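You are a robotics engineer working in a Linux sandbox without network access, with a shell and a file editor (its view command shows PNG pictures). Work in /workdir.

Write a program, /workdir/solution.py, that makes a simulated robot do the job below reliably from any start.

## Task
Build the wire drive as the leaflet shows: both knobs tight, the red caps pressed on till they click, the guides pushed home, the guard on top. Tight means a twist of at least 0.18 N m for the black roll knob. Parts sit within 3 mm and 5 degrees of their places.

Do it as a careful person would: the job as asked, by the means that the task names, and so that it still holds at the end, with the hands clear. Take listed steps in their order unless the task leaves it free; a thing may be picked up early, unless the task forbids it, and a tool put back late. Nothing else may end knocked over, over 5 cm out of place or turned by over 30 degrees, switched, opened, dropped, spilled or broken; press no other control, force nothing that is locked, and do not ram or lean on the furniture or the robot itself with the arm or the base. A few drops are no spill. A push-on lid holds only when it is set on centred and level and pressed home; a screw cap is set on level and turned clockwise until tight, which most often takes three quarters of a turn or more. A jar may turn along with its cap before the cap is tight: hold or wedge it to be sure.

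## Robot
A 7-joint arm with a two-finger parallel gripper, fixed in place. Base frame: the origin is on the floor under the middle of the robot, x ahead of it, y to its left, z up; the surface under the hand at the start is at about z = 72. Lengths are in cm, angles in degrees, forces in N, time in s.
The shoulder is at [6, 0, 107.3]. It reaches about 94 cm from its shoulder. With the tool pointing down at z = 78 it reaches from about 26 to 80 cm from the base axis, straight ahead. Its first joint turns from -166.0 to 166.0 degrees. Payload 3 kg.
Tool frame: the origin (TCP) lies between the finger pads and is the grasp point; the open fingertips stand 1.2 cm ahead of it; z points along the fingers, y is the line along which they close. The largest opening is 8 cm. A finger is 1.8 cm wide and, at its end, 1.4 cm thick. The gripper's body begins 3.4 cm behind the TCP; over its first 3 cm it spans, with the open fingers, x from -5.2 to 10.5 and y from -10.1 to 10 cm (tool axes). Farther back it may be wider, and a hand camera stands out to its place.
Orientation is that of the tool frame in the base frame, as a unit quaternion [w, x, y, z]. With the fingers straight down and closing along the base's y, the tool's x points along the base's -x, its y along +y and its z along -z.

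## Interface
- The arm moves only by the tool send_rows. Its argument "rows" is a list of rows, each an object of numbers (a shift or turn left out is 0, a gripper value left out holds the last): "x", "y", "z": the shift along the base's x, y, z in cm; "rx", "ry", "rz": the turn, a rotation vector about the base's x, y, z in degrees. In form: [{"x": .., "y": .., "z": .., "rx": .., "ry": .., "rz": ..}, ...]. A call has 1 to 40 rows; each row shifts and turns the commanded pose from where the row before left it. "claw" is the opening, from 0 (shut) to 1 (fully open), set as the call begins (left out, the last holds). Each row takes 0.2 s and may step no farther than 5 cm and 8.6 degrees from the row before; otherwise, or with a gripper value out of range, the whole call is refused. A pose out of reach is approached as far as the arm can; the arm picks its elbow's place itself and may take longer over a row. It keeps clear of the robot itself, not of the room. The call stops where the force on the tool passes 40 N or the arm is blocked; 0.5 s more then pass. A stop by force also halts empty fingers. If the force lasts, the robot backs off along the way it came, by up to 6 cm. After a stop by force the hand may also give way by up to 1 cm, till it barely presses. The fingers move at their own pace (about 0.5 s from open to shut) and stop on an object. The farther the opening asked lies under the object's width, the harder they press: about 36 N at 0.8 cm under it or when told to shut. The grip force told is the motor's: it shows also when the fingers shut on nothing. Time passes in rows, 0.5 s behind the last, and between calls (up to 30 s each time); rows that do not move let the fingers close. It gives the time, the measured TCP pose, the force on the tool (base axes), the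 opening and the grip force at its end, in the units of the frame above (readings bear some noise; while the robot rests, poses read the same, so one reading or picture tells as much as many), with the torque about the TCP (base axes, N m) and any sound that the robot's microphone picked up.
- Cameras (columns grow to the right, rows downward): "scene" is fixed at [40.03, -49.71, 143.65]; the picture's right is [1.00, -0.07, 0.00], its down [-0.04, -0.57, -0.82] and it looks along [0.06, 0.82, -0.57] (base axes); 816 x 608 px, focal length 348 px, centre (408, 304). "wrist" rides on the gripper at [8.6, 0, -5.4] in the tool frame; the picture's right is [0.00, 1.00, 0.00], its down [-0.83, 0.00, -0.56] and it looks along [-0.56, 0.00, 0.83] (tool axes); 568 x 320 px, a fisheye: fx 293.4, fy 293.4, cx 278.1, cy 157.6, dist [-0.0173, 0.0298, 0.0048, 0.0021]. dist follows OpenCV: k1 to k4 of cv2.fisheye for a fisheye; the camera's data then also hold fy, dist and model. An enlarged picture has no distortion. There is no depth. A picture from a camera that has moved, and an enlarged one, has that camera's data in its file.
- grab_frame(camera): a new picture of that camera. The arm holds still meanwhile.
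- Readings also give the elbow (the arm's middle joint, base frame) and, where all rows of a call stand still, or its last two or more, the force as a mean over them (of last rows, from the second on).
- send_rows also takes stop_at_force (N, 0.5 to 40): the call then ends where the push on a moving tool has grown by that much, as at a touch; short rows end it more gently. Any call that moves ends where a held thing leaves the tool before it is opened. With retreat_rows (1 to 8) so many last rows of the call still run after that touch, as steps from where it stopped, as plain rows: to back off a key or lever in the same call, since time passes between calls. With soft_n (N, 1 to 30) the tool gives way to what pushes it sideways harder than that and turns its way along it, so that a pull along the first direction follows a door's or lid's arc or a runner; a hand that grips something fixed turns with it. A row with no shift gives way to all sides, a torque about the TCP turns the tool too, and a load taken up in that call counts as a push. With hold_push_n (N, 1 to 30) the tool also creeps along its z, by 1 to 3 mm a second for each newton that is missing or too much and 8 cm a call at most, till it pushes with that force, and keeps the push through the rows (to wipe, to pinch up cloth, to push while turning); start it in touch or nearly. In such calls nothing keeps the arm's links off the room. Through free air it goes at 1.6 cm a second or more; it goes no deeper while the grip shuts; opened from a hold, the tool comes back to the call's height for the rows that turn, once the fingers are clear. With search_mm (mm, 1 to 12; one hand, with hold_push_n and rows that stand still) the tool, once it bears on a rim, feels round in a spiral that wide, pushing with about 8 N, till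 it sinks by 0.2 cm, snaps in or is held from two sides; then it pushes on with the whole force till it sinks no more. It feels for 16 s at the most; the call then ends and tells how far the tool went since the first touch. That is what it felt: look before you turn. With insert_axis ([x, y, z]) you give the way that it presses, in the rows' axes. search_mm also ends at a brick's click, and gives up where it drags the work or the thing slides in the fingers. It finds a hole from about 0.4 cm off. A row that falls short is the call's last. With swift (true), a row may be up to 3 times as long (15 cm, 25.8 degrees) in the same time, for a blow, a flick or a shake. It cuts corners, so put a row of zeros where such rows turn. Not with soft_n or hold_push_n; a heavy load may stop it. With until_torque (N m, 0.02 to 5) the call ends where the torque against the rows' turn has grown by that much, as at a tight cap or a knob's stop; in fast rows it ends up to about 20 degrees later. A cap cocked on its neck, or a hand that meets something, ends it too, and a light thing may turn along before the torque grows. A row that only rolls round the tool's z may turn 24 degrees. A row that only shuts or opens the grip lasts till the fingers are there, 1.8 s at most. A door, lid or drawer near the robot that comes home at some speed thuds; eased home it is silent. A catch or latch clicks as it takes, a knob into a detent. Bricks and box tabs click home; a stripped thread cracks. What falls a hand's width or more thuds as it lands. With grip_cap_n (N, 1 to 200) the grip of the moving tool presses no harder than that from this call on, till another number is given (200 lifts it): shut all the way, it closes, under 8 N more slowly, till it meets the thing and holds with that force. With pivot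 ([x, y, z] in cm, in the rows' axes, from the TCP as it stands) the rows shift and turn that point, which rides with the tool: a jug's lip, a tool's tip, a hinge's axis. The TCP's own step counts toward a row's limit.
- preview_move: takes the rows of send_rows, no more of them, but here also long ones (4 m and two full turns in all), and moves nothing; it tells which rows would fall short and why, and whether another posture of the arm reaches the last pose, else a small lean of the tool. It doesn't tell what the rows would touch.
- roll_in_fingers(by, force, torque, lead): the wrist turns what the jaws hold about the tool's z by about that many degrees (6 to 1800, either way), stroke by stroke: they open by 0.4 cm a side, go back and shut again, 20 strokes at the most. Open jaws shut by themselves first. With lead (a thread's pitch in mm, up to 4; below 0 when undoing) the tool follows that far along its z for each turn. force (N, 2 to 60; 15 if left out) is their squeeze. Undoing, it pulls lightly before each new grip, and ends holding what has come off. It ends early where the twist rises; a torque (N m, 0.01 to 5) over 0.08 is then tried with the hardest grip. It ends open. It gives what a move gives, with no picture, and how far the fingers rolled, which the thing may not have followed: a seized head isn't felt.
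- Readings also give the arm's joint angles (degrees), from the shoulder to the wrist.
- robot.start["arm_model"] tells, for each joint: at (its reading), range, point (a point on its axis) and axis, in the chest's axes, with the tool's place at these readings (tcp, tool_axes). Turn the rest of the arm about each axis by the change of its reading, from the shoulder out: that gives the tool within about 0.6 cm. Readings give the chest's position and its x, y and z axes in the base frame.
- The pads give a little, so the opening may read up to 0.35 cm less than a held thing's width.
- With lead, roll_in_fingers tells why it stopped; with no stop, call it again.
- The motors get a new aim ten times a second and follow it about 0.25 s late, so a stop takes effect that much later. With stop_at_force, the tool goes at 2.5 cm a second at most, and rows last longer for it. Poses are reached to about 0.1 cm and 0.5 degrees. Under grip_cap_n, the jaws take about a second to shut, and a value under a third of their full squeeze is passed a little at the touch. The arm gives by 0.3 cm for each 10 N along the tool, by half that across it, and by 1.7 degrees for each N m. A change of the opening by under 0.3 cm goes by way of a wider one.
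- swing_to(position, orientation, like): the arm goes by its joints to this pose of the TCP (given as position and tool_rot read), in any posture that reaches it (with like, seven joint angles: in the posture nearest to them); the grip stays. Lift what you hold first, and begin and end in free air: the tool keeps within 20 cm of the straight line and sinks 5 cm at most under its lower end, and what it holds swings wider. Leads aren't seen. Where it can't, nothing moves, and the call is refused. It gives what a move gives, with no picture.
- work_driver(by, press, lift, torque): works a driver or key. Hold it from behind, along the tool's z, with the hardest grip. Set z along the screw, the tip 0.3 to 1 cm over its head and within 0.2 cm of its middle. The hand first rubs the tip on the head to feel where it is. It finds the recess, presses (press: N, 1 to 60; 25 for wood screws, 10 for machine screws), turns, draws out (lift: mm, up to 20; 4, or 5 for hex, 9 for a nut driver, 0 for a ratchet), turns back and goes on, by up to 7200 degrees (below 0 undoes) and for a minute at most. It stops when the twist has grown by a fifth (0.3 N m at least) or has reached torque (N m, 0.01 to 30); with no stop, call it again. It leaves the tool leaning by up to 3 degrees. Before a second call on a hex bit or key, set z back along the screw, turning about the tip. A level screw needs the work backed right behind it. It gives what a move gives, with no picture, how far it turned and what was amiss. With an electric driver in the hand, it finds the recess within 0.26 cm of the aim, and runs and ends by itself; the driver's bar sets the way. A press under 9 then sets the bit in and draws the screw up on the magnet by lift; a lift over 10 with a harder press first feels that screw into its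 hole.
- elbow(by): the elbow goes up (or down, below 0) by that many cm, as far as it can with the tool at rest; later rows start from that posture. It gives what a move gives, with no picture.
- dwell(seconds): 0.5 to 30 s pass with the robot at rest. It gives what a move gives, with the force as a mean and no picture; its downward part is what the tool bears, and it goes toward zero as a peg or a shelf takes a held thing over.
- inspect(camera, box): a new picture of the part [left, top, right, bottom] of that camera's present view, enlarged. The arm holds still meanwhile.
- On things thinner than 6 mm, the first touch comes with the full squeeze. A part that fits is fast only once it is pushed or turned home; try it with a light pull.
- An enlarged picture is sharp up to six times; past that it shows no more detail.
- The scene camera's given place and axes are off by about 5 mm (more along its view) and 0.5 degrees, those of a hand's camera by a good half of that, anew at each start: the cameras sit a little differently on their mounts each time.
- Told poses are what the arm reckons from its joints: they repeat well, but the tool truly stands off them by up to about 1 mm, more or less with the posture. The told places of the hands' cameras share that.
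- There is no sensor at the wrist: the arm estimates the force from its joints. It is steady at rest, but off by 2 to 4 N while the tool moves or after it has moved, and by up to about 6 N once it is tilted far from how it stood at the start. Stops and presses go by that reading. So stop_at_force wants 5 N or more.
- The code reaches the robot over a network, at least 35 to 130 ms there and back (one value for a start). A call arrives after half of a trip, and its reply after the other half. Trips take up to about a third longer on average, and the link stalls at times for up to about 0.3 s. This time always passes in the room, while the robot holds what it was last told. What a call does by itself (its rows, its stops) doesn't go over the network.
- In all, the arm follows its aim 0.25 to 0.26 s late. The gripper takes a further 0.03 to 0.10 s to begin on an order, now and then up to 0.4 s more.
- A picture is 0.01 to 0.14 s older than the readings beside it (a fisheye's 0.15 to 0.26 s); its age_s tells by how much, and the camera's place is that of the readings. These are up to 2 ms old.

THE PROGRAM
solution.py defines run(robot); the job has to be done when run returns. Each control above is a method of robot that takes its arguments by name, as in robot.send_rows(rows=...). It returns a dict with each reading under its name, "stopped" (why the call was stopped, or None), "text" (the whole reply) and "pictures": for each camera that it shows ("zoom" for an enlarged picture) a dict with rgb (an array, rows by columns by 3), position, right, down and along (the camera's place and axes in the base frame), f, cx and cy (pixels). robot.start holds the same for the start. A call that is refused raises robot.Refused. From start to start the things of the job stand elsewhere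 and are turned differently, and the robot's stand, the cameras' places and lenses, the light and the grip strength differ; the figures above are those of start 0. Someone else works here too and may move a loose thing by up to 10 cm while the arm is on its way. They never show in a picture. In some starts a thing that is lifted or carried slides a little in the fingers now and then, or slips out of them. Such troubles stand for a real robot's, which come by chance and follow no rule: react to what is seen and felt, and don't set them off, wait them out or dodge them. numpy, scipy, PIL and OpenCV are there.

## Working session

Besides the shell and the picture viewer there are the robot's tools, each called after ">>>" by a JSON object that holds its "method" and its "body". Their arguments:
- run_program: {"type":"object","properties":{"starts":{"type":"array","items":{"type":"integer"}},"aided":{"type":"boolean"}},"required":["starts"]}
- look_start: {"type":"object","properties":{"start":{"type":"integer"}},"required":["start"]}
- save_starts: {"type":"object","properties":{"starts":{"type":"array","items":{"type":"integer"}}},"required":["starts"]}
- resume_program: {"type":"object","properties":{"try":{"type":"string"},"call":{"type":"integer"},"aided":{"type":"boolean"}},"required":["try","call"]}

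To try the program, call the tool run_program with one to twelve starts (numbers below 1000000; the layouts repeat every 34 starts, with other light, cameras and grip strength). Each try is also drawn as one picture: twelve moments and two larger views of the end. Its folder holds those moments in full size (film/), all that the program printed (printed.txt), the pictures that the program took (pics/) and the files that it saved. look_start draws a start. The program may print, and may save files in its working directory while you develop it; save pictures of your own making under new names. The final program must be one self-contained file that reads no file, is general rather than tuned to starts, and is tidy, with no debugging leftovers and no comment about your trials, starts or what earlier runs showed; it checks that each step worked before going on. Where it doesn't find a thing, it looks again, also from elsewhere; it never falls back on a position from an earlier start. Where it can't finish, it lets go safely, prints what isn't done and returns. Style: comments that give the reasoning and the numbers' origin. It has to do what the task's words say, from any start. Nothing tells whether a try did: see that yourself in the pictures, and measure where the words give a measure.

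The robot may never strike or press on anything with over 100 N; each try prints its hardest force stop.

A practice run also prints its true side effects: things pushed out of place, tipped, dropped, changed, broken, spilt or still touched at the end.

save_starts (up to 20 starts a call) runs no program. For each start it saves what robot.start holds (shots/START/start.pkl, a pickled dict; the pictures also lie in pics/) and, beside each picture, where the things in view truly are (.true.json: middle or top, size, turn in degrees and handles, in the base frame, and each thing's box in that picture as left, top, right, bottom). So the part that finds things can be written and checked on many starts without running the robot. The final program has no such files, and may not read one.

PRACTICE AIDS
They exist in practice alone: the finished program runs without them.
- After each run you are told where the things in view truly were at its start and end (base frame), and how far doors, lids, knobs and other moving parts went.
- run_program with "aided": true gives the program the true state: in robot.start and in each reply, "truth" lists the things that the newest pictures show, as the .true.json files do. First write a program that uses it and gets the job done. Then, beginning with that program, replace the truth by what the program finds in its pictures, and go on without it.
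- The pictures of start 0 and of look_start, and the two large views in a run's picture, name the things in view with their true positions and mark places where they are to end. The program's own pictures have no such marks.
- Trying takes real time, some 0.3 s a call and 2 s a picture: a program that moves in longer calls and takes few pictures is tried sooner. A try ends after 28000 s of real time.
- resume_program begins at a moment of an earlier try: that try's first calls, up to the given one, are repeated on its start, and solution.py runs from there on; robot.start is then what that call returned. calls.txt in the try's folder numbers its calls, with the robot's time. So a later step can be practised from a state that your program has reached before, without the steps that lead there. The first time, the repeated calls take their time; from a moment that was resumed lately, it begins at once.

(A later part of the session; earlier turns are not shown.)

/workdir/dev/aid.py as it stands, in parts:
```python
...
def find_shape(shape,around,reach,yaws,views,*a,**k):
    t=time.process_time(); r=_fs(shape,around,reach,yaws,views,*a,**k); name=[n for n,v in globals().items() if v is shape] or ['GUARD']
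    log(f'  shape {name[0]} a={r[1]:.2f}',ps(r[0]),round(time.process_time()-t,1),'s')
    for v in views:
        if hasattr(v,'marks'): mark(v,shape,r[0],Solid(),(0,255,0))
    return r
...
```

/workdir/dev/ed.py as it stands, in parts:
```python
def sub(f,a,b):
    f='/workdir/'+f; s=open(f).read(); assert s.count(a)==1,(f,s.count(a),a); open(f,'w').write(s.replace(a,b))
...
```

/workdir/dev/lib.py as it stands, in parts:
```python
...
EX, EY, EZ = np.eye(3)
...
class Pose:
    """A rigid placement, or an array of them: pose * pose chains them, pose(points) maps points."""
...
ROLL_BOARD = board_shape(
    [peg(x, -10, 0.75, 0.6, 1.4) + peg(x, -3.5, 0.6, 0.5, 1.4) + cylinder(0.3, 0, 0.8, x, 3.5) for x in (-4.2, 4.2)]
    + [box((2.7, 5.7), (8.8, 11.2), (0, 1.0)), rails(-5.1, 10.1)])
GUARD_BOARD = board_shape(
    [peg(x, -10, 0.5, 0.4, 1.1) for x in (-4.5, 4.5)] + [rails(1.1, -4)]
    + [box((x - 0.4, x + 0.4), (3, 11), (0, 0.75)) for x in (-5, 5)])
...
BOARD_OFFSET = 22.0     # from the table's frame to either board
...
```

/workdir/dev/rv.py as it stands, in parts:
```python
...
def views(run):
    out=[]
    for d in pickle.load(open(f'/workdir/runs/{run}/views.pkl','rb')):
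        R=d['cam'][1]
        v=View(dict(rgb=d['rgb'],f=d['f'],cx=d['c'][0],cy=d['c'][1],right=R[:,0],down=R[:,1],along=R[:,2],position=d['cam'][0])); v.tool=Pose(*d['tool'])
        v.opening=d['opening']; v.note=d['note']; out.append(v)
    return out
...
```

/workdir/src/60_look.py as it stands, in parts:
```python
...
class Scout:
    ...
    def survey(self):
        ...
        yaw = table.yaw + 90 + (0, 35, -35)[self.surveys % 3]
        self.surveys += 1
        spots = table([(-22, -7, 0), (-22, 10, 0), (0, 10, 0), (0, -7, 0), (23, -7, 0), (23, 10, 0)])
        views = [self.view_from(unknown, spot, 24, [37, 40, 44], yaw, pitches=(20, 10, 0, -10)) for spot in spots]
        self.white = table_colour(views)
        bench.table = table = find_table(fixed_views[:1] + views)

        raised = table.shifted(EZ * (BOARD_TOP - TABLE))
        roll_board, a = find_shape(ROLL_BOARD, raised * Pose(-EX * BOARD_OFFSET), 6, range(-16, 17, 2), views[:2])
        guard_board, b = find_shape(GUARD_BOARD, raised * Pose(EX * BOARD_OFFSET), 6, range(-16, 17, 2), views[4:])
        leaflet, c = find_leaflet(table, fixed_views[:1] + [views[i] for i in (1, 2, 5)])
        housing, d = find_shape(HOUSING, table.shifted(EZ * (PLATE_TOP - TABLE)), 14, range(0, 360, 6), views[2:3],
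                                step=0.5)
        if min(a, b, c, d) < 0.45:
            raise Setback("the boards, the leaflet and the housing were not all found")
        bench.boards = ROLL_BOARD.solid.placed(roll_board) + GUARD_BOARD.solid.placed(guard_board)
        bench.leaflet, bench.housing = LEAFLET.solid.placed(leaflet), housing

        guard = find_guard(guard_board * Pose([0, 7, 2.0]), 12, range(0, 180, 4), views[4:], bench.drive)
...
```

```bash
cd /workdir; cat src/80_assemble.py src/90_run.py; cat dev/aid.py dev/xs.py dev/build.sh dev/ed.py dev/util.py dev/rv.py dev/t10.py
```

```text
# ---------------------------------------------------------------------------
# Fitting parts to the housing
# ---------------------------------------------------------------------------

ATTEMPTS = 14
HOPS = [(0, 0)] + [(r * x, r * y) for r in (0.06, 0.12) for x, y in ((1, 0), (-1, 0), (0, 1), (0, -1))]
PUSH = 13               # N; a cap clicks at 10
PITCH = 0.1             # of the knobs' thread
THREAD = 6 * 360        # degrees from the first touch to the seat
TIGHT = 0.18            # N m
CLUTCH = 30             # N of grip, under which the pads slip on a knob at about 0.26 N m
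SCREW_HEIGHT = 4.55     # of the TCP over the plate: the pads on the knob's head, the fingers' backs clear of the pins


class Builder(Handler):
    def __init__(self, robot):
        super().__init__(robot)
        self.way_out = np.zeros(3)      # the shift that frees a part that is on its way in

    def line_up(self, place, gap, radius):
        """Measures housing and part in one picture. Gives the tool pose that has the part at its place in the housing."""
        view = self.arm.picture(self.arm.pose(self.hold.pose.p) - gap / 2 * (self.bench.housing * place).axis, radius)
        held, before = self.measure_hold(view), self.bench.housing
        if not self.measure_housing(view):
            self.go(self.arm.aim.shifted(EZ * 6))
            self.find_housing()
        if not alike(before, self.bench.housing, 1.0, 3):
            raise Setback("the housing has moved")
        if held < 0.4:
            raise Setback("it does not sit in the fingers as it should")
        return self.bench.housing * place * self.hold.pose.inverse()

    def proud(self, seat):
        """How far the held part still stands out of its seat."""
        return (self.bench.housing * seat.pose).local(self.arm.pose(self.hold.pose.p))[2]

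    def enter(self, seat, tool):
        """Slides the held part in as far as the tool pose has it. Where it is held up, it tries next to that."""
        arm, home = self.arm, self.bench.housing * seat.pose
        tip = self.hold.pose(-EZ * seat.kind.half_height)
        left = home.local(tool(self.hold.pose.p))[2]
        # A knob stops where its thread begins, a cap at its catch.
        enough = seat.rim - 0.28 if seat.kind in (KNOB, CAP) else left + 0.35
        for hop in HOPS:
            rim = tool.shifted(home.R @ [*hop, seat.rim + 0.2 - left])
            self.approach(rim, force=10)
            arm.trim(rim, tip, home.axis)
            self.approach(arm.aim.shifted(home.axis * (max(left, 0.1) - self.proud(seat))), step=0.2)
            if self.proud(seat) < enough:
                return
            arm.move(arm.aim.shifted(home.axis * 0.4))
        raise Setback("it does not go in")

    def twist(self, readings=12):
        """The mean torque against turning on slowly. Single readings scatter by 0.08 N m."""
        torques = []
        for _ in range(readings):
            self.arm.roll(-6)
            torques.append(self.arm.reply["moment"][2])
        return np.mean(torques)

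    def screw(self, planner, seat):
        """Turns the knob down in strokes till the pads slip on it, as a clutch would. Gives the twist."""
        arm, width = self.arm, self.hold.width
        centre = arm.pose(self.hold.pose.p) * [1, 1, 0] + EZ * (self.bench.housing.p[2] + SCREW_HEIGHT)
        ahead, back = planner.sweep(Pose(centre, tool_axes(tool_yaw(arm.aim.R))))
        start = Pose(centre, tool_axes(tool_yaw(arm.aim.R) + back))
        # The first stroke keeps the hand as it holds the knob, and presses a little for the thread to catch.
        first = [level(centre * [1, 1, 0] - EZ * angle / ahead * 0.1, angle) * arm.aim.shifted(-centre * [1, 1, 0])
                 for angle in np.linspace(0, ahead, int(-ahead / 7) + 2)[1:]]
        arm.follow(first)
        turned, stroke, free, tight = -ahead, back - ahead, None, []
        self.hold = None        # the stud has it now
        # The twist is felt early on, for the joint's own friction, and again once the knob can be down.
        while turned < 2 * THREAD and len(tight) < 2:
            arm.set_opening(width + 0.5)
            self.go(Pose(centre, tool_axes(tool_yaw(arm.aim.R))))
            arm.roll(stroke)
            self.go(start)
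            if abs(arm.set_opening(0, grip_cap_n=CLUTCH) - width) > 0.3:
                break
            turned += stroke
            feel = free is None or turned > THREAD + 60
            arm.roll(feel * 72 - stroke, PITCH * stroke / 360 * (turned < THREAD))
            if free is None:
                free = self.twist()
            elif feel:
                twist = self.twist() - free
                tight = tight + [twist] if twist > 0.55 * TIGHT else []
        arm.set_opening(width + 0.5, grip_cap_n=200)
        return np.mean(tight) if len(tight) == 2 else 0.0

    def install(self, planner, seat, plan):
        """Brings the held part into its seat and lets go of it there."""
        arm, kind = self.arm, seat.kind
        place = self.bench.housing.inverse() * plan.part
        out = plan.part.axis * (seat.run + 0.4)
        self.travel(planner, plan.tool.shifted(out + EZ * LOOK_HEIGHT))
        tool = self.line_up(place, 6, max(9, kind.reach + 1))
        if not alike(tool, plan.tool, 1.2, 6):
            raise Setback("it has shifted in the fingers")
        self.go(tool.shifted(out + EZ * 1.5))
        self.go(tool.shifted(out), step=0.75, settle=1)
        tool = self.line_up(place, 2, min(11, kind.reach + 3.5))
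        self.way_out, arm.heard = out, ""
        self.enter(seat, tool)
        if kind in GUIDES:
            self.approach(arm.aim.shifted(-0.8 * plan.part.axis), force=PUSH, step=0.1)
        self.way_out = np.zeros(3)
        self.bench.loose.append(Part(kind, self.bench.housing * seat.pose))     # till it is seen to be home
        if kind is KNOB:
            twist = self.screw(planner, seat)
        else:
            self.release()
        self.go(arm.aim.shifted(EZ * 2), step=1.0)
        self.go(arm.aim.shifted(EZ * 4), settle=1)
        loose = self.bench.loose.pop()
        pose, agreement = self.inspect_seat(seat)
        if kind is KNOB:
            home = twist > 0 and agreement > SURE and pose.p[2] < 0.25
        else:
            home = kind is not CAP and agreement > 0.6 and pose.p[2] < 0.15 and angle_between(pose.axis, EZ) < 3.5
            if not home:
                home = self.press(planner, seat)
                pose, agreement = self.inspect_seat(seat)
                home = home and agreement > 0.45 and pose.p[2] < 0.28
        if not home:
            loose.pose = self.bench.housing * seat.pose * pose
            self.bench.loose.append(loose)
            raise Setback("it is not home")
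        self.bench.done.append(seat)

    def press(self, planner, seat):
        """Presses the part home with the fingertips. True if they felt it there, and a cap has clicked."""
        arm, axis = self.arm, (self.bench.housing * seat.pose).axis
        plan, opening = planner.pressing(seat, self.bench.housing)
        if not plan:
            return False
        clear = plan.tool.shifted(axis * (seat.run + 0.3))
        self.travel(planner, clear.shifted(EZ * LOOK_HEIGHT), claw=opening / FULL_OPENING)
        self.approach(clear, step=1.0)
        for force in (PUSH, 1.5 * PUSH, 2 * PUSH):
            if self.approach(plan.tool.shifted(axis * 0.5), force) < 0.3:
                self.approach(plan.tool.shifted(-axis * 0.06 * force), force, step=0.1)
            proud = (arm.pose.p - plan.tool.p) @ axis
            home = abs(proud) < 0.22 and (seat.kind is not CAP or "snap" in arm.heard or force == 2 * PUSH)
            if home or proud < 0:
                break
        self.go(clear, step=1.0)
        self.go(clear.shifted(EZ * 4), settle=1, claw=0.6)
        return home

    def inspect_seat(self, seat):
        """The part's pose in its seat's frame as a picture shows it, and how well."""
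        kind = seat.kind
        view = self.arm.picture((self.bench.housing * seat.pose).p, min(11, kind.reach + 3.5))
        self.measure_housing(view)
        home, screens = self.bench.housing * seat.pose, self.bench.drive
        lifts = np.outer(np.arange(-0.1, seat.run, 0.05), home.axis)
        starts = [spun(home, spin) for spin in ((0, 15, 30) if kind is KNOB else (0,))]
        starts += [start.shifted(lifts[rate_shifts(kind.shape, start, view, lifts, 0.04, screens).argmax()]) for start in starts]
        spread = np.r_[0.04 + 0.2 * abs(home.axis), 2, 2, 3]
        pose, agreement = max((fit(kind.shape, start, [view], spread, [0.15, 0.1, 0.05, 0.04], screens) for start in starts),
                              key=lambda found: found[1])
        return home.inverse() * pose, agreement

    def recover(self):
        """Gets the hand up and out after a setback, and lets go of a part that it no longer holds properly."""
        arm = self.arm
        if self.hold and arm.opening > 0.2:
            arm.move(arm.aim.shifted(self.way_out), step=0.5, stop_at_force=15)
        self.way_out = np.zeros(3)
        arm.move(arm.aim.shifted(EZ * np.clip(PLATE_TOP + 11 - arm.aim.p[2], 0, 8)), step=1.5, stop_at_force=20)
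        if self.hold and abs(arm.opening - self.hold.width) > 0.45:
            self.let_go()

    def attempt(self, seat, afresh):
        """Takes a part if the hand is empty, and fits it, or puts it down to be taken in a better way."""
        if self.bench.housing is None:
            self.survey()
        if self.hold and afresh:
            self.let_go()
        if not self.hold:
            self.take(*self.choose(seat))
        planner = self.planner()
        plan = planner.seating(self.hold, seat, self.bench.housing)
        if plan:
            self.install(planner, seat, plan)
        else:
            self.put_down(planner, seat)

    def build(self, seat):
        """True once the seat holds its part."""
        setbacks = 0
        for _ in range(ATTEMPTS):
            try:
                if setbacks:
                    self.recover()
                self.attempt(seat, afresh=setbacks % 3 == 2)
                setbacks = 0
            except (Setback, self.arm.robot.Refused) as reason:
                print(f"{seat.kind.name}: {reason}; trying again")
                setbacks += 1
            if seat in self.bench.done:
                return True
        return False

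    def retire(self):
        """Ends with nothing in the hand, and the hand clear of everything."""
        try:
            self.recover()
            if self.hold:
                self.let_go()
                self.recover()
            self.go(self.arm.aim.shifted(EZ * np.clip(PLATE_TOP + 20 - self.arm.aim.p[2], 0, 12)))
        except (Setback, self.arm.robot.Refused) as reason:
            print(f"could not get clear: {reason}")


def run(robot):
    builder = Builder(robot)
    builder.arm.calibrate()
    # Each step covers or crowds those before it, so the work ends at the first that fails.
    for seat in SEATS:
        if not builder.build(seat):
            break
    builder.retire()
    left = [seat.kind.name for seat in SEATS if seat not in builder.bench.done]
    print("Not fitted: " + ", ".join(left) if left else "The wire drive is built.")


# ---- development only ----
import pickle,time
np.set_printoptions(suppress=True,precision=3,linewidth=170)
LOG=[]
def log(*a): print(f"[{LOG[0].arm.reply.get('t',0):6.1f}]",*a,flush=True)
def ps(P): return f"{P.p.round(3)} {turn_vector(P.R).round(1)}"
PICS=[]
_pic=Arm.picture
def _picture(self,point,radius):
    v=_pic(self,point,radius); b=LOG[0]; v.n=len(PICS); PICS.append(v); v.marks=[]; v.opening=self.opening; v.tool=self.pose; return v
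Arm.picture=_picture
def dump_pics():
    for v in PICS:
        im=(255*(v.rgb/255.)**.75).astype(np.uint8).copy()
        for px,col in v.marks:
            for u in px: cv2.circle(im,tuple((u*16).astype(int).tolist()),12,col,-1,cv2.LINE_AA,4)
        cv2.imwrite(f'm{v.n:03d}.jpg',im[...,::-1])
    pickle.dump([dict(jpg=cv2.imencode('.jpg',v.rgb,[cv2.IMWRITE_JPEG_QUALITY,97,cv2.IMWRITE_JPEG_SAMPLING_FACTOR,0x111111])[1],f=v.f,c=v.centre,cam=(v.camera.p,v.camera.R),tool=(v.tool.p,v.tool.R),opening=v.opening,note=getattr(v,'note',{})) for v in PICS],open('views.pkl','wb'))
def mark(v,shape,pose,screens,col): v.marks.append((v.pixels(pose(shape.visible_edges(v,pose,screens)[:,:3])),col))
def note(v,**k): v.note={**getattr(v,'note',{}),**k}
def wrap_method(cls,name,after):
    old=getattr(cls,name)
    def new(self,*a,**k):
        t=time.process_time(); r=old(self,*a,**k); after(self,r,time.process_time()-t,*a,**k); return r
    setattr(cls,name,new)
def _mh(b,r,dt,view,*a,**k):
    H=b.bench.housing; log(f'  housing #{view.n} {r} a={LASTFIT[0]:.2f}',ps(H)); mark(view,HOUSING,H,b.bench.fitted+(b.hold.solid.placed(b.arm.pose) if b.hold else Solid()),(0,255,0)); note(view,housing=(H.p,H.R),done=len(b.bench.done))
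wrap_method(Scout,'measure_housing',_mh)
def _mo(b,r,dt,view,*a,**k):
    h=b.hold
    if h is None: return
    log(f'  hold #{view.n} a={r:.2f} open {b.arm.opening}',h.pose.p.round(3),'axis',h.pose.axis.round(3),'spin',round(heading(h.pose.R[:,0]),1)); mark(view,h.kind.shape,b.arm.pose*h.pose,Solid(),(255,0,255)); note(view,hold=(h.kind.name,h.pose.p,h.pose.R))
wrap_method(Handler,'measure_hold',_mo)
def _fp(f,r,dt,*a,**k):
    log(f"  found #{getattr(f.view,'n','?')} {dt:.1f}s",[(p.kind.name.split()[0][:3]+p.kind.name.split()[-1],round(float(p.score),2),p.pose.p.round(2).tolist(),round(angle_between(p.pose.axis,EZ))) for p in r[:8]])
    for p in r: mark(f.view,p.kind.shape,p.pose,Solid(),(0,255,255))
wrap_method(Finder,'parts',_fp)
def _call(a,r,dt,control,aim=None,**k):
    n=len(k.pop('rows',[])); extra=[l for l in r['text'].split('\n') if any(w in l.lower() for w in('heard','sound','click','crack','thud','stop','rolled','felt','sank','went','short'))]
    if r['stopped'] or extra or VERBOSE: log(f'   {control} n={n}',k,'->',a.pose.p.round(3),'err',None if aim is None else (a.pose.p-aim.p).round(3),'F',a.force.round(1),'M',r['moment'],'op',a.opening,'|',[e[:110] for e in extra] or r['stopped'])
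wrap_method(Arm,'call',_call)
VERBOSE=False
import io,os
def save_ck(b,name):
    G=globals(); ids={id(v):k for k,v in G.items() if isinstance(v,(Kind,Shape,type)) and getattr(v,'__module__',__name__)==__name__}
    class P(pickle.Pickler):
        def persistent_id(s,o):
            if isinstance(o,Seat): return ('s',SEATS.index(o))
            if o is b.arm.robot: return ('r',0)
            if id(o) in ids: return ('g',ids[id(o)])
    keep=b.arm.reply; b.arm.reply={'t':keep['t']}; b.arm.lens.known_slopes={}
    P(open(f'ck_{name}.pkl','wb')).dump(b); b.arm.reply=keep
def load_ck(robot,f):
    class U(pickle.Unpickler):
        def persistent_load(s,i): return SEATS[i[1]] if i[0]=='s' else robot if i[0]=='r' else globals()[i[1]]
    b=U(open(f,'rb')).load(); b.arm.read(robot.start); return b
def _is(b,r,dt,seat):
    v=PICS[-1]; mark(v,seat.kind.shape,b.bench.housing*seat.pose*r[0],Solid(),(255,0,255)); log(f'  seated #{v.n} a={r[1]:.2f}',ps(r[0]))
wrap_method(Builder,'inspect_seat',_is)
wrap_method(Builder,'proud',lambda b,r,dt,seat:log('  proud',round(r,2),'F',b.arm.force.round(1)))
wrap_method(Builder,'twist',lambda b,r,dt:log('  twist',round(r,3),'grip',b.arm.reply['finger_force'],b.arm.pose.p))
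wrap_method(Builder,'screw',lambda b,r,dt,*a:log('  screwed',round(r,3)))
wrap_method(Planner,'sweep',lambda b,r,dt,*a:log('  sweep',r))

LASTFIT=[0]
_fit=fit
def fit(*a,**k):
    r=_fit(*a,**k); LASTFIT[0]=r[1]; return r
_fs=find_shape
def find_shape(shape,around,reach,yaws,views,*a,**k):
    t=time.process_time(); r=_fs(shape,around,reach,yaws,views,*a,**k); name=[n for n,v in globals().items() if v is shape] or ['GUARD']
    log(f'  shape {name[0]} a={r[1]:.2f}',ps(r[0]),round(time.process_time()-t,1),'s')
    for v in views:
        if hasattr(v,'marks'): mark(v,shape,r[0],Solid(),(0,255,0))
    return r
def _sv(b,r,dt):
    log('  survey',round(dt),'s white',b.white,[(p.kind.name.split()[0][:3]+p.kind.name.split()[-1],round(float(p.score),2),p.pose.p.round(1).tolist()) for k in LOOSE_KINDS+[GUARD] for p in b.bench.likeliest(k)[:b.bench.wanted(k)+1]]); save_ck(b,f'survey{b.surveys}')
wrap_method(Scout,'survey',_sv)
wrap_method(Handler,'choose',lambda b,r,dt,seat:log('  plan',round(r[2].cost,2),r[2].tool.p,'yaw',round(tool_yaw(r[2].tool.R)),'lean',round(angle_between(r[2].tool.axis,-EZ)),r[2].hold.pose.p,'askew',round(angle_between(r[2].hold.pose.axis,-EZ)),f'{dt:.1f}s'))
wrap_method(Handler,'put_down',lambda b,r,dt,*a:log('  put down',b.bench.loose[-1].pose.p))
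wrap_method(Builder,'press',lambda b,r,dt,*a:log('  pressed',r,b.arm.heard))
wrap_method(Handler,'take',lambda b,r,dt,*a:(log('  grip',b.arm.reply['finger_force']),save_ck(b,f'{len(b.bench.done)}_{b.arm.reply["t"]:.0f}h')))
_att=Builder.attempt
def _attempt(b,seat,afresh):
    log('===',len(b.bench.done),seat.kind.name,'(held)' if b.hold else ''); save_ck(b,f'{len(b.bench.done)}_{b.arm.reply["t"]:.0f}'); return _att(b,seat,afresh)
Builder.attempt=_attempt
_inst=Builder.install
def _install(b,pl,seat,plan):
    log('  seating',round(plan.cost,2),'yaw',round(wrap(tool_yaw(plan.tool.R)-b.bench.housing.yaw)),'drop',round((b.bench.housing*seat.pose).local(plan.part.p)[2],2)); return _inst(b,pl,seat,plan)
Builder.install=_install
_init=Builder.__init__
def _init2(b,robot): _init(b,robot); LOG.append(b)
Builder.__init__=_init2
wrap_method(Arm,'calibrate',lambda a,r,dt:log('calib',round(r,2),a.lens.eye))
_run=run; CK=None
def run(robot):
    import traceback
    try:
        if CK:
            b=load_ck(robot,CK); LOG.append(b)
            for seat in SEATS[len(b.bench.done):NSEATS]:
                if not b.build(seat): break
            b.retire()
        else: _run(robot)
    except Exception: log('CRASH',traceback.format_exc())
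    finally:
        dump_pics(); print('\n'*3+' '*2000); print('END',len(LOG[0].bench.done),'done;',SETBACKS)
NSEATS=14; SETBACKS=[]
_si=Setback.__init__
def _si2(e,*a): Exception.__init__(e,*a); log('SETBACK',*a); SETBACKS.append((len(LOG[0].bench.done),a[0][:30]))
Setback.__init__=_si2
def _run(robot):
    b=Builder(robot); b.arm.calibrate(); b.survey()
    pickle.dump(robot.start['pictures']['scene'],open('scene.pkl','wb'))
#!/bin/bash
cd /workdir; cat src/*.py "$@" > solution.py; cat src/*.py > dev/lib.py; python3 -c "import ast;ast.parse(open('solution.py').read())"
def sub(f,a,b):
    f='/workdir/'+f; s=open(f).read(); assert s.count(a)==1,(f,s.count(a),a); open(f,'w').write(s.replace(a,b))
def cut(f,a,z,b):
    """replace from a up to (not including) z"""
    f='/workdir/'+f; s=open(f).read(); i=s.index(a); j=s.index(z,i+1) if z else len(s); open(f,'w').write(s[:i]+b+s[j:])
import sys,pickle,time; sys.path.insert(0,'/workdir/dev')
from lib import *
from show import tile,label
np.set_printoptions(suppress=True,precision=3,linewidth=170)
def load(s): return pickle.load(open(f'/workdir/data/{s}.pkl','rb'))
def view_of(d,mount=None):
    v=View(d); v.tool=Pose(d['tcp'],d['R']); v.opening=d['opening']; v.hand=(fingers(v.opening)+Solid(PALM.pieces[:1])).placed(v.tool)
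    if mount is not None: v.camera=v.tool*mount*v.tool.inverse()*v.camera
    return v
def overlay(v,items,zoom=2,gamma=.7,screens=Solid()):
    im=cv2.resize((255*(v.rgb/255.)**gamma).astype(np.uint8),None,fx=zoom,fy=zoom,interpolation=cv2.INTER_CUBIC)
    for shape,pose in items:
        for u in v.pixels(pose(shape.visible_edges(v,pose,screens)[:,:3])):
            cv2.circle(im,tuple((((u+.5)*zoom-.5)*16).astype(int).tolist()),20,(0,255,0),-1,cv2.LINE_AA,4)
    return im
FM={36:[0.391,-0.491,-0.48],37:[0.336,-0.133,-0.464],42:[0.282,-0.008,0.042],44:[-0.316,0.275,-0.205],46:[-0.053,-0.291,0.321],52:[0.189,0.07,-0.444]}
FR={36:[0.151,-0.132,-0.018],37:[0.076,-0.134,0.026],42:[0.143,-0.128,0.016],44:[-0.073,0.105,-0.043],46:[0.336,-0.014,0.016],52:[-0.005,0.103,0.026]}
HH={36:[51.602,20.173,78.2,-46.066],37:[18.441,54.652,78.2,-23.493],42:[25.439,51.7,78.2,-0.341],44:[13.772,56.223,78.2,-10.977],46:[23.944,50.685,78.2,-0.049],52:[51.519,27.684,78.2,-40.256]}
def mount_of(s):
    e=np.array([8.6,0,-5.4]); return Pose(e+FM[s],turn(FR[s]))*Pose(-e)
def white_of(D):
    px=np.vstack([D[f's{i}']['rgb'][200:380].reshape(-1,3) for i in range(6)]).astype(float)
    sat=1-px.min(1)/px.max(1).clip(1); return np.median(px[(sat<.3)&(px.mean(1)>np.percentile(px.mean(1),50))],0)
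import json
def truth_of(s):
    T=[]
    for c in ('scene','wrist'):
        try: t=json.load(open(f'/workdir/shots/{s}/pics/000_{c}.true.json'))
        except FileNotFoundError: continue
        T+=[u for u in (t if isinstance(t,list) else t['things']) if not any(u['name']==w['name'] and u['centre']==w['centre'] for w in T)]
    return T
def start_of(s): return pickle.load(open(f'/workdir/shots/{s}/start.pkl','rb'))
def named(T,n): return next((t for t in T if n in t['name']),None)
import sys,pickle; sys.path.insert(0,'/workdir/dev')
from lib import *
np.set_printoptions(suppress=True,precision=3,linewidth=170)
def views(run):
    out=[]
    for d in pickle.load(open(f'/workdir/runs/{run}/views.pkl','rb')):
        R=d['cam'][1]
        v=View(dict(rgb=d['rgb'],f=d['f'],cx=d['c'][0],cy=d['c'][1],right=R[:,0],down=R[:,1],along=R[:,2],position=d['cam'][0])); v.tool=Pose(*d['tool'])
        v.opening=d['opening']; v.note=d['note']; out.append(v)
    return out
def draw(v,items,name,scale=1):
    im=(255*(v.rgb/255.)**.75).astype(np.uint8).copy()
    if scale!=1: im=cv2.resize(im,None,fx=scale,fy=scale,interpolation=cv2.INTER_CUBIC)
    for shape,pose,scr,col in items:
        for u in v.pixels(pose(shape.visible_edges(v,pose,scr)[:,:3])): cv2.circle(im,tuple((((u+.5)*scale-.5)*16).astype(int).tolist()),12,col,-1,cv2.LINE_AA,4)
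    cv2.imwrite(name,im[...,::-1])
from util import *
ims=[]
for s in (36,37,42,44,46,52):
    D=load(s); T=D['truth']; V=[view_of(D[f's{i}'],mount_of(s)) for i in range(6)]; scene=View(D['start']['pictures']['scene']); white=table_colour(V)
    def err(P,n,off=(0,0,0)):
        t=named(T,n)
        if not t: return 'no truth'
        Q=level(t['centre'],t['yaw'])*Pose(off); d=Q.local(P.p); return f"({d[0]:.1f},{d[1]:.1f},{wrap(P.yaw-Q.yaw):.1f}; z{P.p[2]:.2f} tilt{angle_between(P.axis,EZ):.1f})"
    t0=time.time(); F=find_table([scene]+V); t1=time.time()
    A,a=find_shape(ROLL_BOARD,F*Pose([-22,0,1.2]),5,range(-12,13,2),V[:2]); B,b=find_shape(GUARD_BOARD,F*Pose([22,0,1.2]),5,range(-12,13,2),V[4:]); t2=time.time()
    H,h=find_shape(HOUSING,F*Pose([0,0,6.2]),12,range(0,360,6),V[2:3],step=.5); t3=time.time()
    L,l=find_leaflet(F,[scene,V[1],V[2],V[5]]); t4=time.time()
    known=ROLL_BOARD.solid.placed(A)+GUARD_BOARD.solid.placed(B)+HOUSING.solid.placed(H)+LEAFLET.solid.placed(L)
    C=find_clutter(F,V,white,known); t5=time.time()
    print(s,'A',err(A,'roll board'),round(a,2),'B',err(B,'guard board'),round(b,2),'\n   H',err(H,'housing',(0,-2.85,0)),round(h,2),'L',err(L,'leaflet',(0,-9.65,0)),round(l,2),F.local(L.p).round(0),np.diff([t0,t1,t2,t3,t4,t5]).round(1),white.round(),white_of(D))
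    g=grid(np.arange(36,-26,-.2),np.arange(-58,58,.2))[:,::-1]; pts=F(np.c_[g,0*g[:,0]]); best=np.full(len(pts),1e9); im=np.zeros((len(pts),3),np.uint8)
    for v in V:
        px=v.pixels(pts); d=np.where(v.shows(pts),np.linalg.norm(px-v.centre,axis=1),1e9); c=sample(v.rgb,px.reshape(310,580,2)).reshape(-1,3); im[d<best]=c[d<best]; best=np.minimum(best,d)
    im=im.reshape(310,580,3).copy()
    def dot_(P,col):
        for q in F.local(P): cv2.circle(im,(int((q[0]+58)*5),int((36-q[1])*5)),1,col,-1)
    dot_(C[C[:,2]<78],(255,255,0)); dot_(C[C[:,2]>78]+.4,(255,0,255)); dot_(known.wire[::3],(0,255,0)); ims.append(im)
cv2.imwrite('/workdir/v/g.jpg',np.vstack([np.hstack(ims[i:i+2]) for i in (0,2,4)])[...,::-1])
```

View /workdir/start0/pics/000_scene.png

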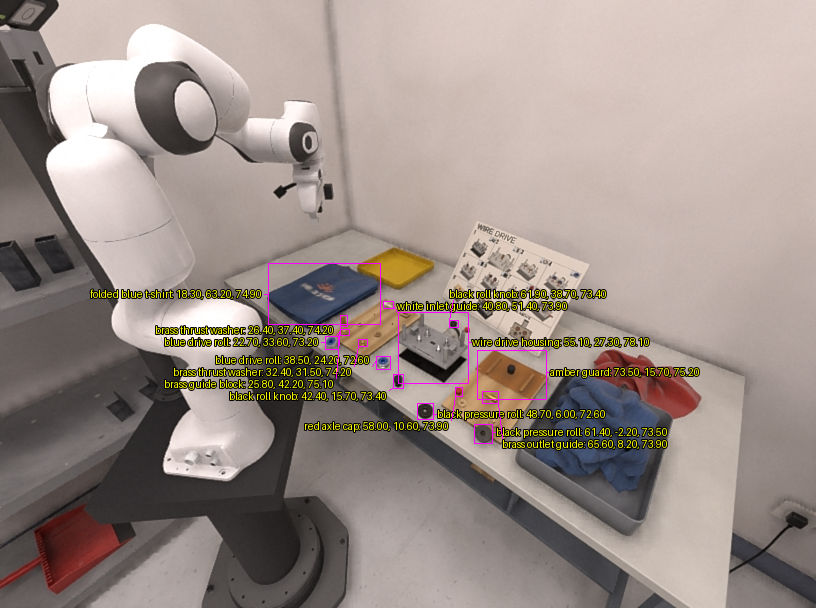

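```bash
cd /workdir/dev; python3 - <<'E'
from ed import *
sub('src/60_look.py','''        roll_board, a = find_shape(ROLL_BOARD, raised * Pose(-EX * BOARD_OFFSET), 6, range(-16, 17, 2), views[:2])
        guard_board, b = find_shape(GUARD_BOARD, raised * Pose(EX * BOARD_OFFSET), 6, range(-16, 17, 2), views[4:])
''','''        yaws = range(-16, 17, 2)
        roll_board, a = find_shape(ROLL_BOARD, raised * Pose(-EX * BOARD_OFFSET), 6, yaws, views[:2], play=0.01)
        guard_board, b = find_shape(GUARD_BOARD, raised * Pose(EX * BOARD_OFFSET), 6, yaws, views[4:], play=0.01)
''')
sub('dev/rv.py',"rgb=d['rgb']","rgb=d['rgb'] if 'rgb' in d else cv2.imdecode(d['jpg'],1)")
E
cd ..; dev/build.sh dev/aid.py dev/xs.py
```

```text
(no output)
```

>>> {"method": "run_program", "body": {"starts": [0,2,3,18]}}

```text
start 0: the program ran to its end; ended at 12 s after 15 calls; force stops 0; side effects: none; picture: runs/019_start0/film.png
truly, at the start (base frame, cm): wire drive housing middle [55.1, 27.3, 78.1], turned -44.0 degrees; brass thrust washer middle [26.4, 37.4, 74.2], turned -45.0 degrees; blue drive roll middle [38.5, 24.2, 72.6], turned -100.0 degrees; black pressure roll middle [61.4, -2.2, 73.5], turned -11.0 degrees; brass thrust washer middle [32.4, 31.5, 74.2], turned -45.0 degrees; blue drive roll middle [22.7, 33.6, 73.2], turned 32.0 degrees; black pressure roll middle [48.7, 6.0, 72.6], turned -73.0 degrees; white inlet guide middle [40.8, 51.4, 73.9], turned 45.0 degrees; brass outlet guide middle [65.6, 8.2, 73.9], turned -135.0 degrees; brass guide block middle [25.8, 42.2, 75.1], turned -10.0 degrees; amber guard middle [73.5, 15.7, 75.2], turned -45.0 degrees; black roll knob middle [42.4, 15.7, 73.4], turned 50.0 degrees; red axle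 cap middle [66.2, 37.1, 72.7], turned 63.0 degrees; black roll knob middle [61.9, 38.7, 73.4], turned 35.0 degrees; red axle cap middle [58.0, 10.6, 73.9], turned -73.0 degrees; folded blue t-shirt middle [18.3, 63.2, 74.9], turned -44.0 degrees
truly, at the end (base frame, cm): wire drive housing middle [55.1, 27.3, 78.1], turned -44.0 degrees; brass thrust washer middle [26.4, 37.4, 74.2], turned -45.0 degrees; blue drive roll middle [38.5, 24.2, 72.6], turned -100.0 degrees; black pressure roll middle [61.4, -2.2, 73.5], turned -11.0 degrees; brass thrust washer middle [32.4, 31.5, 74.2], turned -45.0 degrees; blue drive roll middle [22.7, 33.6, 73.2], turned 32.0 degrees; black pressure roll middle [48.7, 6.0, 72.6], turned -73.0 degrees; white inlet guide middle [40.8, 51.4, 73.9], turned 45.0 degrees; brass outlet guide middle [65.6, 8.2, 73.9], turned -135.0 degrees; brass guide block middle [25.8, 42.2, 75.1], turned -10.0 degrees; amber guard middle [73.5, 15.7, 75.2], turned -45.0 degrees; black roll knob middle [42.4, 15.7, 73.4], turned 50.0 degrees; red axle cap middle [66.2, 37.1, 72.7], turned 63.0 degrees; black roll knob middle [61.9, 38.7, 73.4], turned 35.0 degrees; red axle cap middle [58.0, 10.6, 73.9], turned -73.0 degrees; guard board middle [68.5, 10.8, 73.1], turned -45.0 degrees
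33.6, 72.8]), ('blaknob', 0.84, [61.7, 38.8, 73.4]), ('blaknob', 0.82, [42.2, 15.7, 73.4]), ('blaknob', 0.4, [77.7, -1.2, 73.8]), ('blaroll', 0.81, [48.6, 6.0, 72.6]), ('blaroll', 0.7, [61.2, -2.1, 73.8]), ('redcap', 0.86, [58.0, 10.8, 73.9]), ('redcap', 0.83, [65.9, 37.3, 72.7]), ('whiguide', 0.82, [40.7, 51.5, 73.9]), ('whiguide', 0.47, [79.4, 30.9, 72.8]), ('braguide', 0.71, [65.5, 8.2, 74.0]), ('braguide', 0.36, [45.4, 65.0, 72.7]), ('ambguard', 0.81, [73.4, 15.9, 75.2])]



                                                                                                                                                                                                                                                                                                                                                                                                                                                                                                                                                                                                                                                                                                                                                                                                                                                                                                                                                                                                                                                                                                                                                                                                                                                                                                                                                                                                                                                                                                                                                                                                                                                                                                                                                                                                                                                                                                                                                                                            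                                                                                    
END 0 done; []

start 2: the program ran to its end; ended at 13 s after 15 calls; force stops 0; side effects: none; picture: runs/019_start2/film.png
truly, at the start (base frame, cm): wire drive housing middle [53.6, 22.1, 78.1], turned -46.0 degrees; brass thrust washer middle [21.4, 34.3, 74.2], turned -48.0 degrees; blue drive roll middle [39.3, 17.1, 72.6], turned 117.0 degrees; black pressure roll middle [43.8, 5.6, 72.6], turned 100.0 degrees; brass thrust washer middle [27.0, 28.1, 74.2], turned -48.0 degrees; blue drive roll middle [60.3, 35.0, 72.6], turned -47.0 degrees; black pressure roll middle [54.2, -5.9, 72.6], turned -80.0 degrees; white inlet guide middle [36.5, 47.5, 73.9], turned 42.0 degrees; brass outlet guide middle [62.2, 3.7, 73.9], turned -135.0 degrees; brass guide block middle [42.8, 56.6, 73.9], turned 59.0 degrees; amber guard middle [70.0, 11.3, 75.2], turned -45.0 degrees; black roll knob middle [42.6, 37.2, 74.6], turned -19.0 degrees; red axle cap middle [58.1, -11.6, 72.7], turned -140.0 degrees; black roll knob middle [31.9, 21.4, 73.3], turned -139.0 degrees; red axle cap middle [48.6, 7.6, 72.7], turned 37.0 degrees; roll board middle [31.6, 37.9, 73.3], turned -48.0 degrees
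truly, at the end (base frame, cm): wire drive housing middle [53.6, 22.1, 78.1], turned -46.0 degrees; brass thrust washer middle [21.4, 34.3, 74.2], turned -48.0 degrees; blue drive roll middle [39.3, 17.1, 72.6], turned 117.0 degrees; black pressure roll middle [43.8, 5.6, 72.6], turned 100.0 degrees; brass thrust washer middle [27.0, 28.1, 74.2], turned -48.0 degrees; blue drive roll middle [60.3, 35.0, 72.6], turned -47.0 degrees; black pressure roll middle [54.2, -5.9, 72.6], turned -80.0 degrees; white inlet guide middle [36.5, 47.5, 73.9], turned 42.0 degrees; brass outlet guide middle [62.2, 3.7, 73.9], turned -135.0 degrees; brass guide block middle [42.8, 56.6, 73.9], turned 59.0 degrees; amber guard middle [70.0, 11.3, 75.2], turned -45.0 degrees; black roll knob middle [42.6, 37.2, 74.6], turned -19.0 degrees; red axle cap middle [58.1, -11.6, 72.7], turned -140.0 degrees; black roll knob middle [31.9, 21.4, 73.3], turned -139.0 degrees; red axle cap middle [48.6, 7.6, 72.7], turned 37.0 degrees; guard board middle [65.1, 6.4, 73.1], turned -45.0 degrees
 17.2, 72.5]), ('bluroll', 0.7, [60.3, 35.0, 72.5]), ('blaknob', 0.81, [31.8, 21.4, 73.2]), ('blaknob', 0.74, [42.5, 37.1, 74.6]), ('blaknob', 0.43, [74.4, -4.8, 73.6]), ('blaroll', 0.8, [43.7, 5.6, 72.6]), ('blaroll', 0.69, [54.1, -5.9, 72.6]), ('redcap', 0.78, [48.6, 7.5, 72.7]), ('redcap', 0.75, [58.1, -11.6, 72.7]), ('whiguide', 0.83, [36.6, 47.6, 73.9]), ('braguide', 0.69, [62.1, 3.6, 73.9]), ('braguide', 0.38, [41.8, 61.4, 72.8]), ('ambguard', 0.82, [70.0, 11.3, 75.1])]



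                                                                                                                                                                                                                                                                                                                                                                                                                                                                                                                                                                                                                                                                                                                                                                                                                                                                                                                                                                                                                                                                                                                                                                                                                                                                                                                                                                                                                                                                                                                                                                                                                                                                                                                                                                                                                                                                                                                                                                                                                                                                                
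END 0 done; []

start 3: the program ran to its end; ended at 14 s after 15 calls; force stops 0; side effects: none; picture: runs/019_start3/film.png
truly, at the start (base frame, cm): wire drive housing middle [19.6, 57.2, 78.1], turned -24.0 degrees; brass thrust washer middle [-11.9, 40.6, 74.2], turned 1.0 degrees; blue drive roll middle [-17.4, 42.4, 73.3], turned -26.0 degrees; black pressure roll middle [33.7, 37.2, 73.8], turned 167.0 degrees; brass thrust washer middle [-3.5, 40.7, 74.2], turned 1.0 degrees; blue drive roll middle [-0.9, 55.7, 73.8], turned 91.0 degrees; black pressure roll middle [34.7, 66.8, 72.6], turned -95.0 degrees; white inlet guide middle [-11.7, 60.7, 73.9], turned 90.0 degrees; brass outlet guide middle [41.4, 46.6, 73.9], turned -90.0 degrees; brass guide block middle [15.5, 38.2, 73.9], turned 69.0 degrees; amber guard middle [41.5, 57.5, 75.2], turned 0.0 degrees; black roll knob middle [-5.3, 49.5, 74.6], turned -168.0 degrees; red axle cap middle [19.6, 41.2, 72.7], turned -126.0 degrees; black roll knob middle [-1.2, 33.4, 73.2], turned -180.0 degrees; red axle cap middle [42.0, 37.7, 73.9], turned 149.0 degrees; guard board middle [41.5, 50.5, 73.1], turned 0.0 degrees
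truly, at the end (base frame, cm): wire drive housing middle [19.6, 57.2, 78.1], turned -24.0 degrees; brass thrust washer middle [-11.9, 40.6, 74.2], turned 1.0 degrees; blue drive roll middle [-17.4, 42.4, 73.3], turned -26.0 degrees; black pressure roll middle [33.7, 37.2, 73.8], turned 167.0 degrees; brass thrust washer middle [-3.5, 40.7, 74.2], turned 1.0 degrees; blue drive roll middle [-0.9, 55.7, 73.8], turned 91.0 degrees; black pressure roll middle [34.7, 66.8, 72.6], turned -95.0 degrees; white inlet guide middle [-11.7, 60.7, 73.9], turned 90.0 degrees; brass outlet guide middle [41.4, 46.6, 73.9], turned -90.0 degrees; brass guide block middle [15.5, 38.2, 73.9], turned 69.0 degrees; amber guard middle [41.5, 57.5, 75.2], turned 0.0 degrees; black roll knob middle [-5.3, 49.5, 74.6], turned -168.0 degrees; red axle cap middle [19.6, 41.2, 72.7], turned -126.0 degrees; black roll knob middle [-1.2, 33.4, 73.2], turned -180.0 degrees; red axle cap middle [42.0, 37.7, 73.9], turned 149.0 degrees; guard board middle [41.5, 50.5, 73.1], turned 0.0 degrees
.4, 74.6]), ('blaknob', 0.68, [-1.1, 33.4, 73.2]), ('blaknob', 0.36, [56.2, 49.4, 73.9]), ('blaroll', 0.88, [33.7, 37.2, 73.8]), ('blaroll', 0.78, [34.6, 66.7, 72.6]), ('redcap', 0.79, [42.0, 37.7, 73.9]), ('redcap', 0.79, [19.6, 41.1, 72.7]), ('redcap', 0.43, [60.0, 71.5, 72.9]), ('whiguide', 0.8, [-11.7, 60.8, 73.9]), ('whiguide', 0.38, [9.1, 73.2, 72.8]), ('braguide', 0.8, [41.4, 46.6, 73.9]), ('braguide', 0.39, [-13.9, 73.5, 72.7]), ('ambguard', 0.76, [41.4, 57.5, 74.9])]



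                                                                                                                                                                                                                                                                                                                                                                                                                                                                                                                                                                                                                                                                                                                                                                                                                                                                                                                                                                                                                                                                                                                                                                                                                                                                                                                                                                                                                                                                                                                                                                                                                                                                                                                                                                                                                                                                                                                                                                                                                                                                                
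END 0 done; []

start 18: the program ran to its end; ended at 15 s after 15 calls; force stops 0; side effects: none; picture: runs/019_start18/film.png
truly, at the start (base frame, cm): wire drive housing middle [53.5, 29.9, 78.1], turned -40.0 degrees; brass thrust washer middle [26.7, 37.6, 74.2], turned -45.0 degrees; blue drive roll middle [33.1, 49.5, 73.8], turned 70.0 degrees; black pressure roll middle [42.5, 18.0, 72.6], turned 41.0 degrees; brass thrust washer middle [32.7, 31.7, 74.2], turned -45.0 degrees; blue drive roll middle [29.7, 24.9, 72.6], turned -63.0 degrees; black pressure roll middle [64.5, 0.9, 73.8], turned 110.0 degrees; white inlet guide middle [41.2, 51.6, 73.9], turned 45.0 degrees; brass outlet guide middle [66.6, 12.0, 73.9], turned -144.0 degrees; brass guide block middle [45.0, 60.1, 73.9], turned 131.0 degrees; amber guard middle [75.6, 18.2, 75.2], turned -54.0 degrees; black roll knob middle [53.9, 52.0, 73.8], turned 146.0 degrees; red axle cap middle [51.7, 7.7, 72.7], turned 137.0 degrees; black roll knob middle [39.1, 22.7, 73.4], turned -92.0 degrees; red axle cap middle [68.2, 4.5, 73.9], turned -19.0 degrees; guard board middle [69.9, 14.2, 73.1], turned -54.0 degrees
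truly, at the end (base frame, cm): wire drive housing middle [53.5, 29.9, 78.1], turned -40.0 degrees; brass thrust washer middle [26.7, 37.6, 74.2], turned -45.0 degrees; blue drive roll middle [33.1, 49.5, 73.8], turned 70.0 degrees; black pressure roll middle [42.5, 18.0, 72.6], turned 41.0 degrees; brass thrust washer middle [32.7, 31.7, 74.2], turned -45.0 degrees; blue drive roll middle [29.7, 24.9, 72.6], turned -63.0 degrees; black pressure roll middle [64.5, 0.9, 73.8], turned 110.0 degrees; white inlet guide middle [41.2, 51.6, 73.9], turned 45.0 degrees; brass outlet guide middle [66.6, 12.0, 73.9], turned -144.0 degrees; brass guide block middle [45.0, 60.1, 73.9], turned 131.0 degrees; amber guard middle [75.6, 18.2, 75.2], turned -54.0 degrees; black roll knob middle [53.9, 52.0, 73.8], turned 146.0 degrees; red axle cap middle [51.7, 7.7, 72.7], turned 137.0 degrees; black roll knob middle [39.1, 22.7, 73.4], turned -92.0 degrees; red axle cap middle [68.2, 4.5, 73.9], turned -19.0 degrees; guard board middle [69.9, 14.2, 73.1], turned -54.0 degrees
 22.9, 73.7]), ('blaknob', 0.57, [54.2, 52.8, 73.2]), ('blaknob', 0.35, [71.1, -11.5, 73.2]), ('blaroll', 0.85, [42.6, 18.0, 72.6]), ('blaroll', 0.83, [64.5, 0.9, 73.8]), ('redcap', 0.83, [68.3, 4.5, 73.9]), ('redcap', 0.77, [51.8, 7.7, 72.7]), ('redcap', 0.4, [96.7, 11.6, 73.0]), ('whiguide', 0.9, [41.3, 51.6, 73.9]), ('whiguide', 0.45, [77.5, 33.4, 72.8]), ('braguide', 0.68, [66.6, 11.9, 74.0]), ('braguide', 0.37, [45.7, 65.0, 72.8]), ('ambguard', 0.84, [75.6, 18.2, 75.3])]



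                                                                                                                                                                                                                                                                                                                                                                                                                                                                                                                                                                                                                                                                                                                                                                                                                                                                                                                                                                                                                                                                                                                                                                                                                                                                                                                                                                                                                                                                                                                                                                                                                                                                                                                                                                                                                                                                                                                                                                                                                                                                                
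END 0 done; []
```

```bash
cd /workdir; ls runs | tail -5
```

```text
018_start30
019_start0
019_start18
019_start2
019_start3
```

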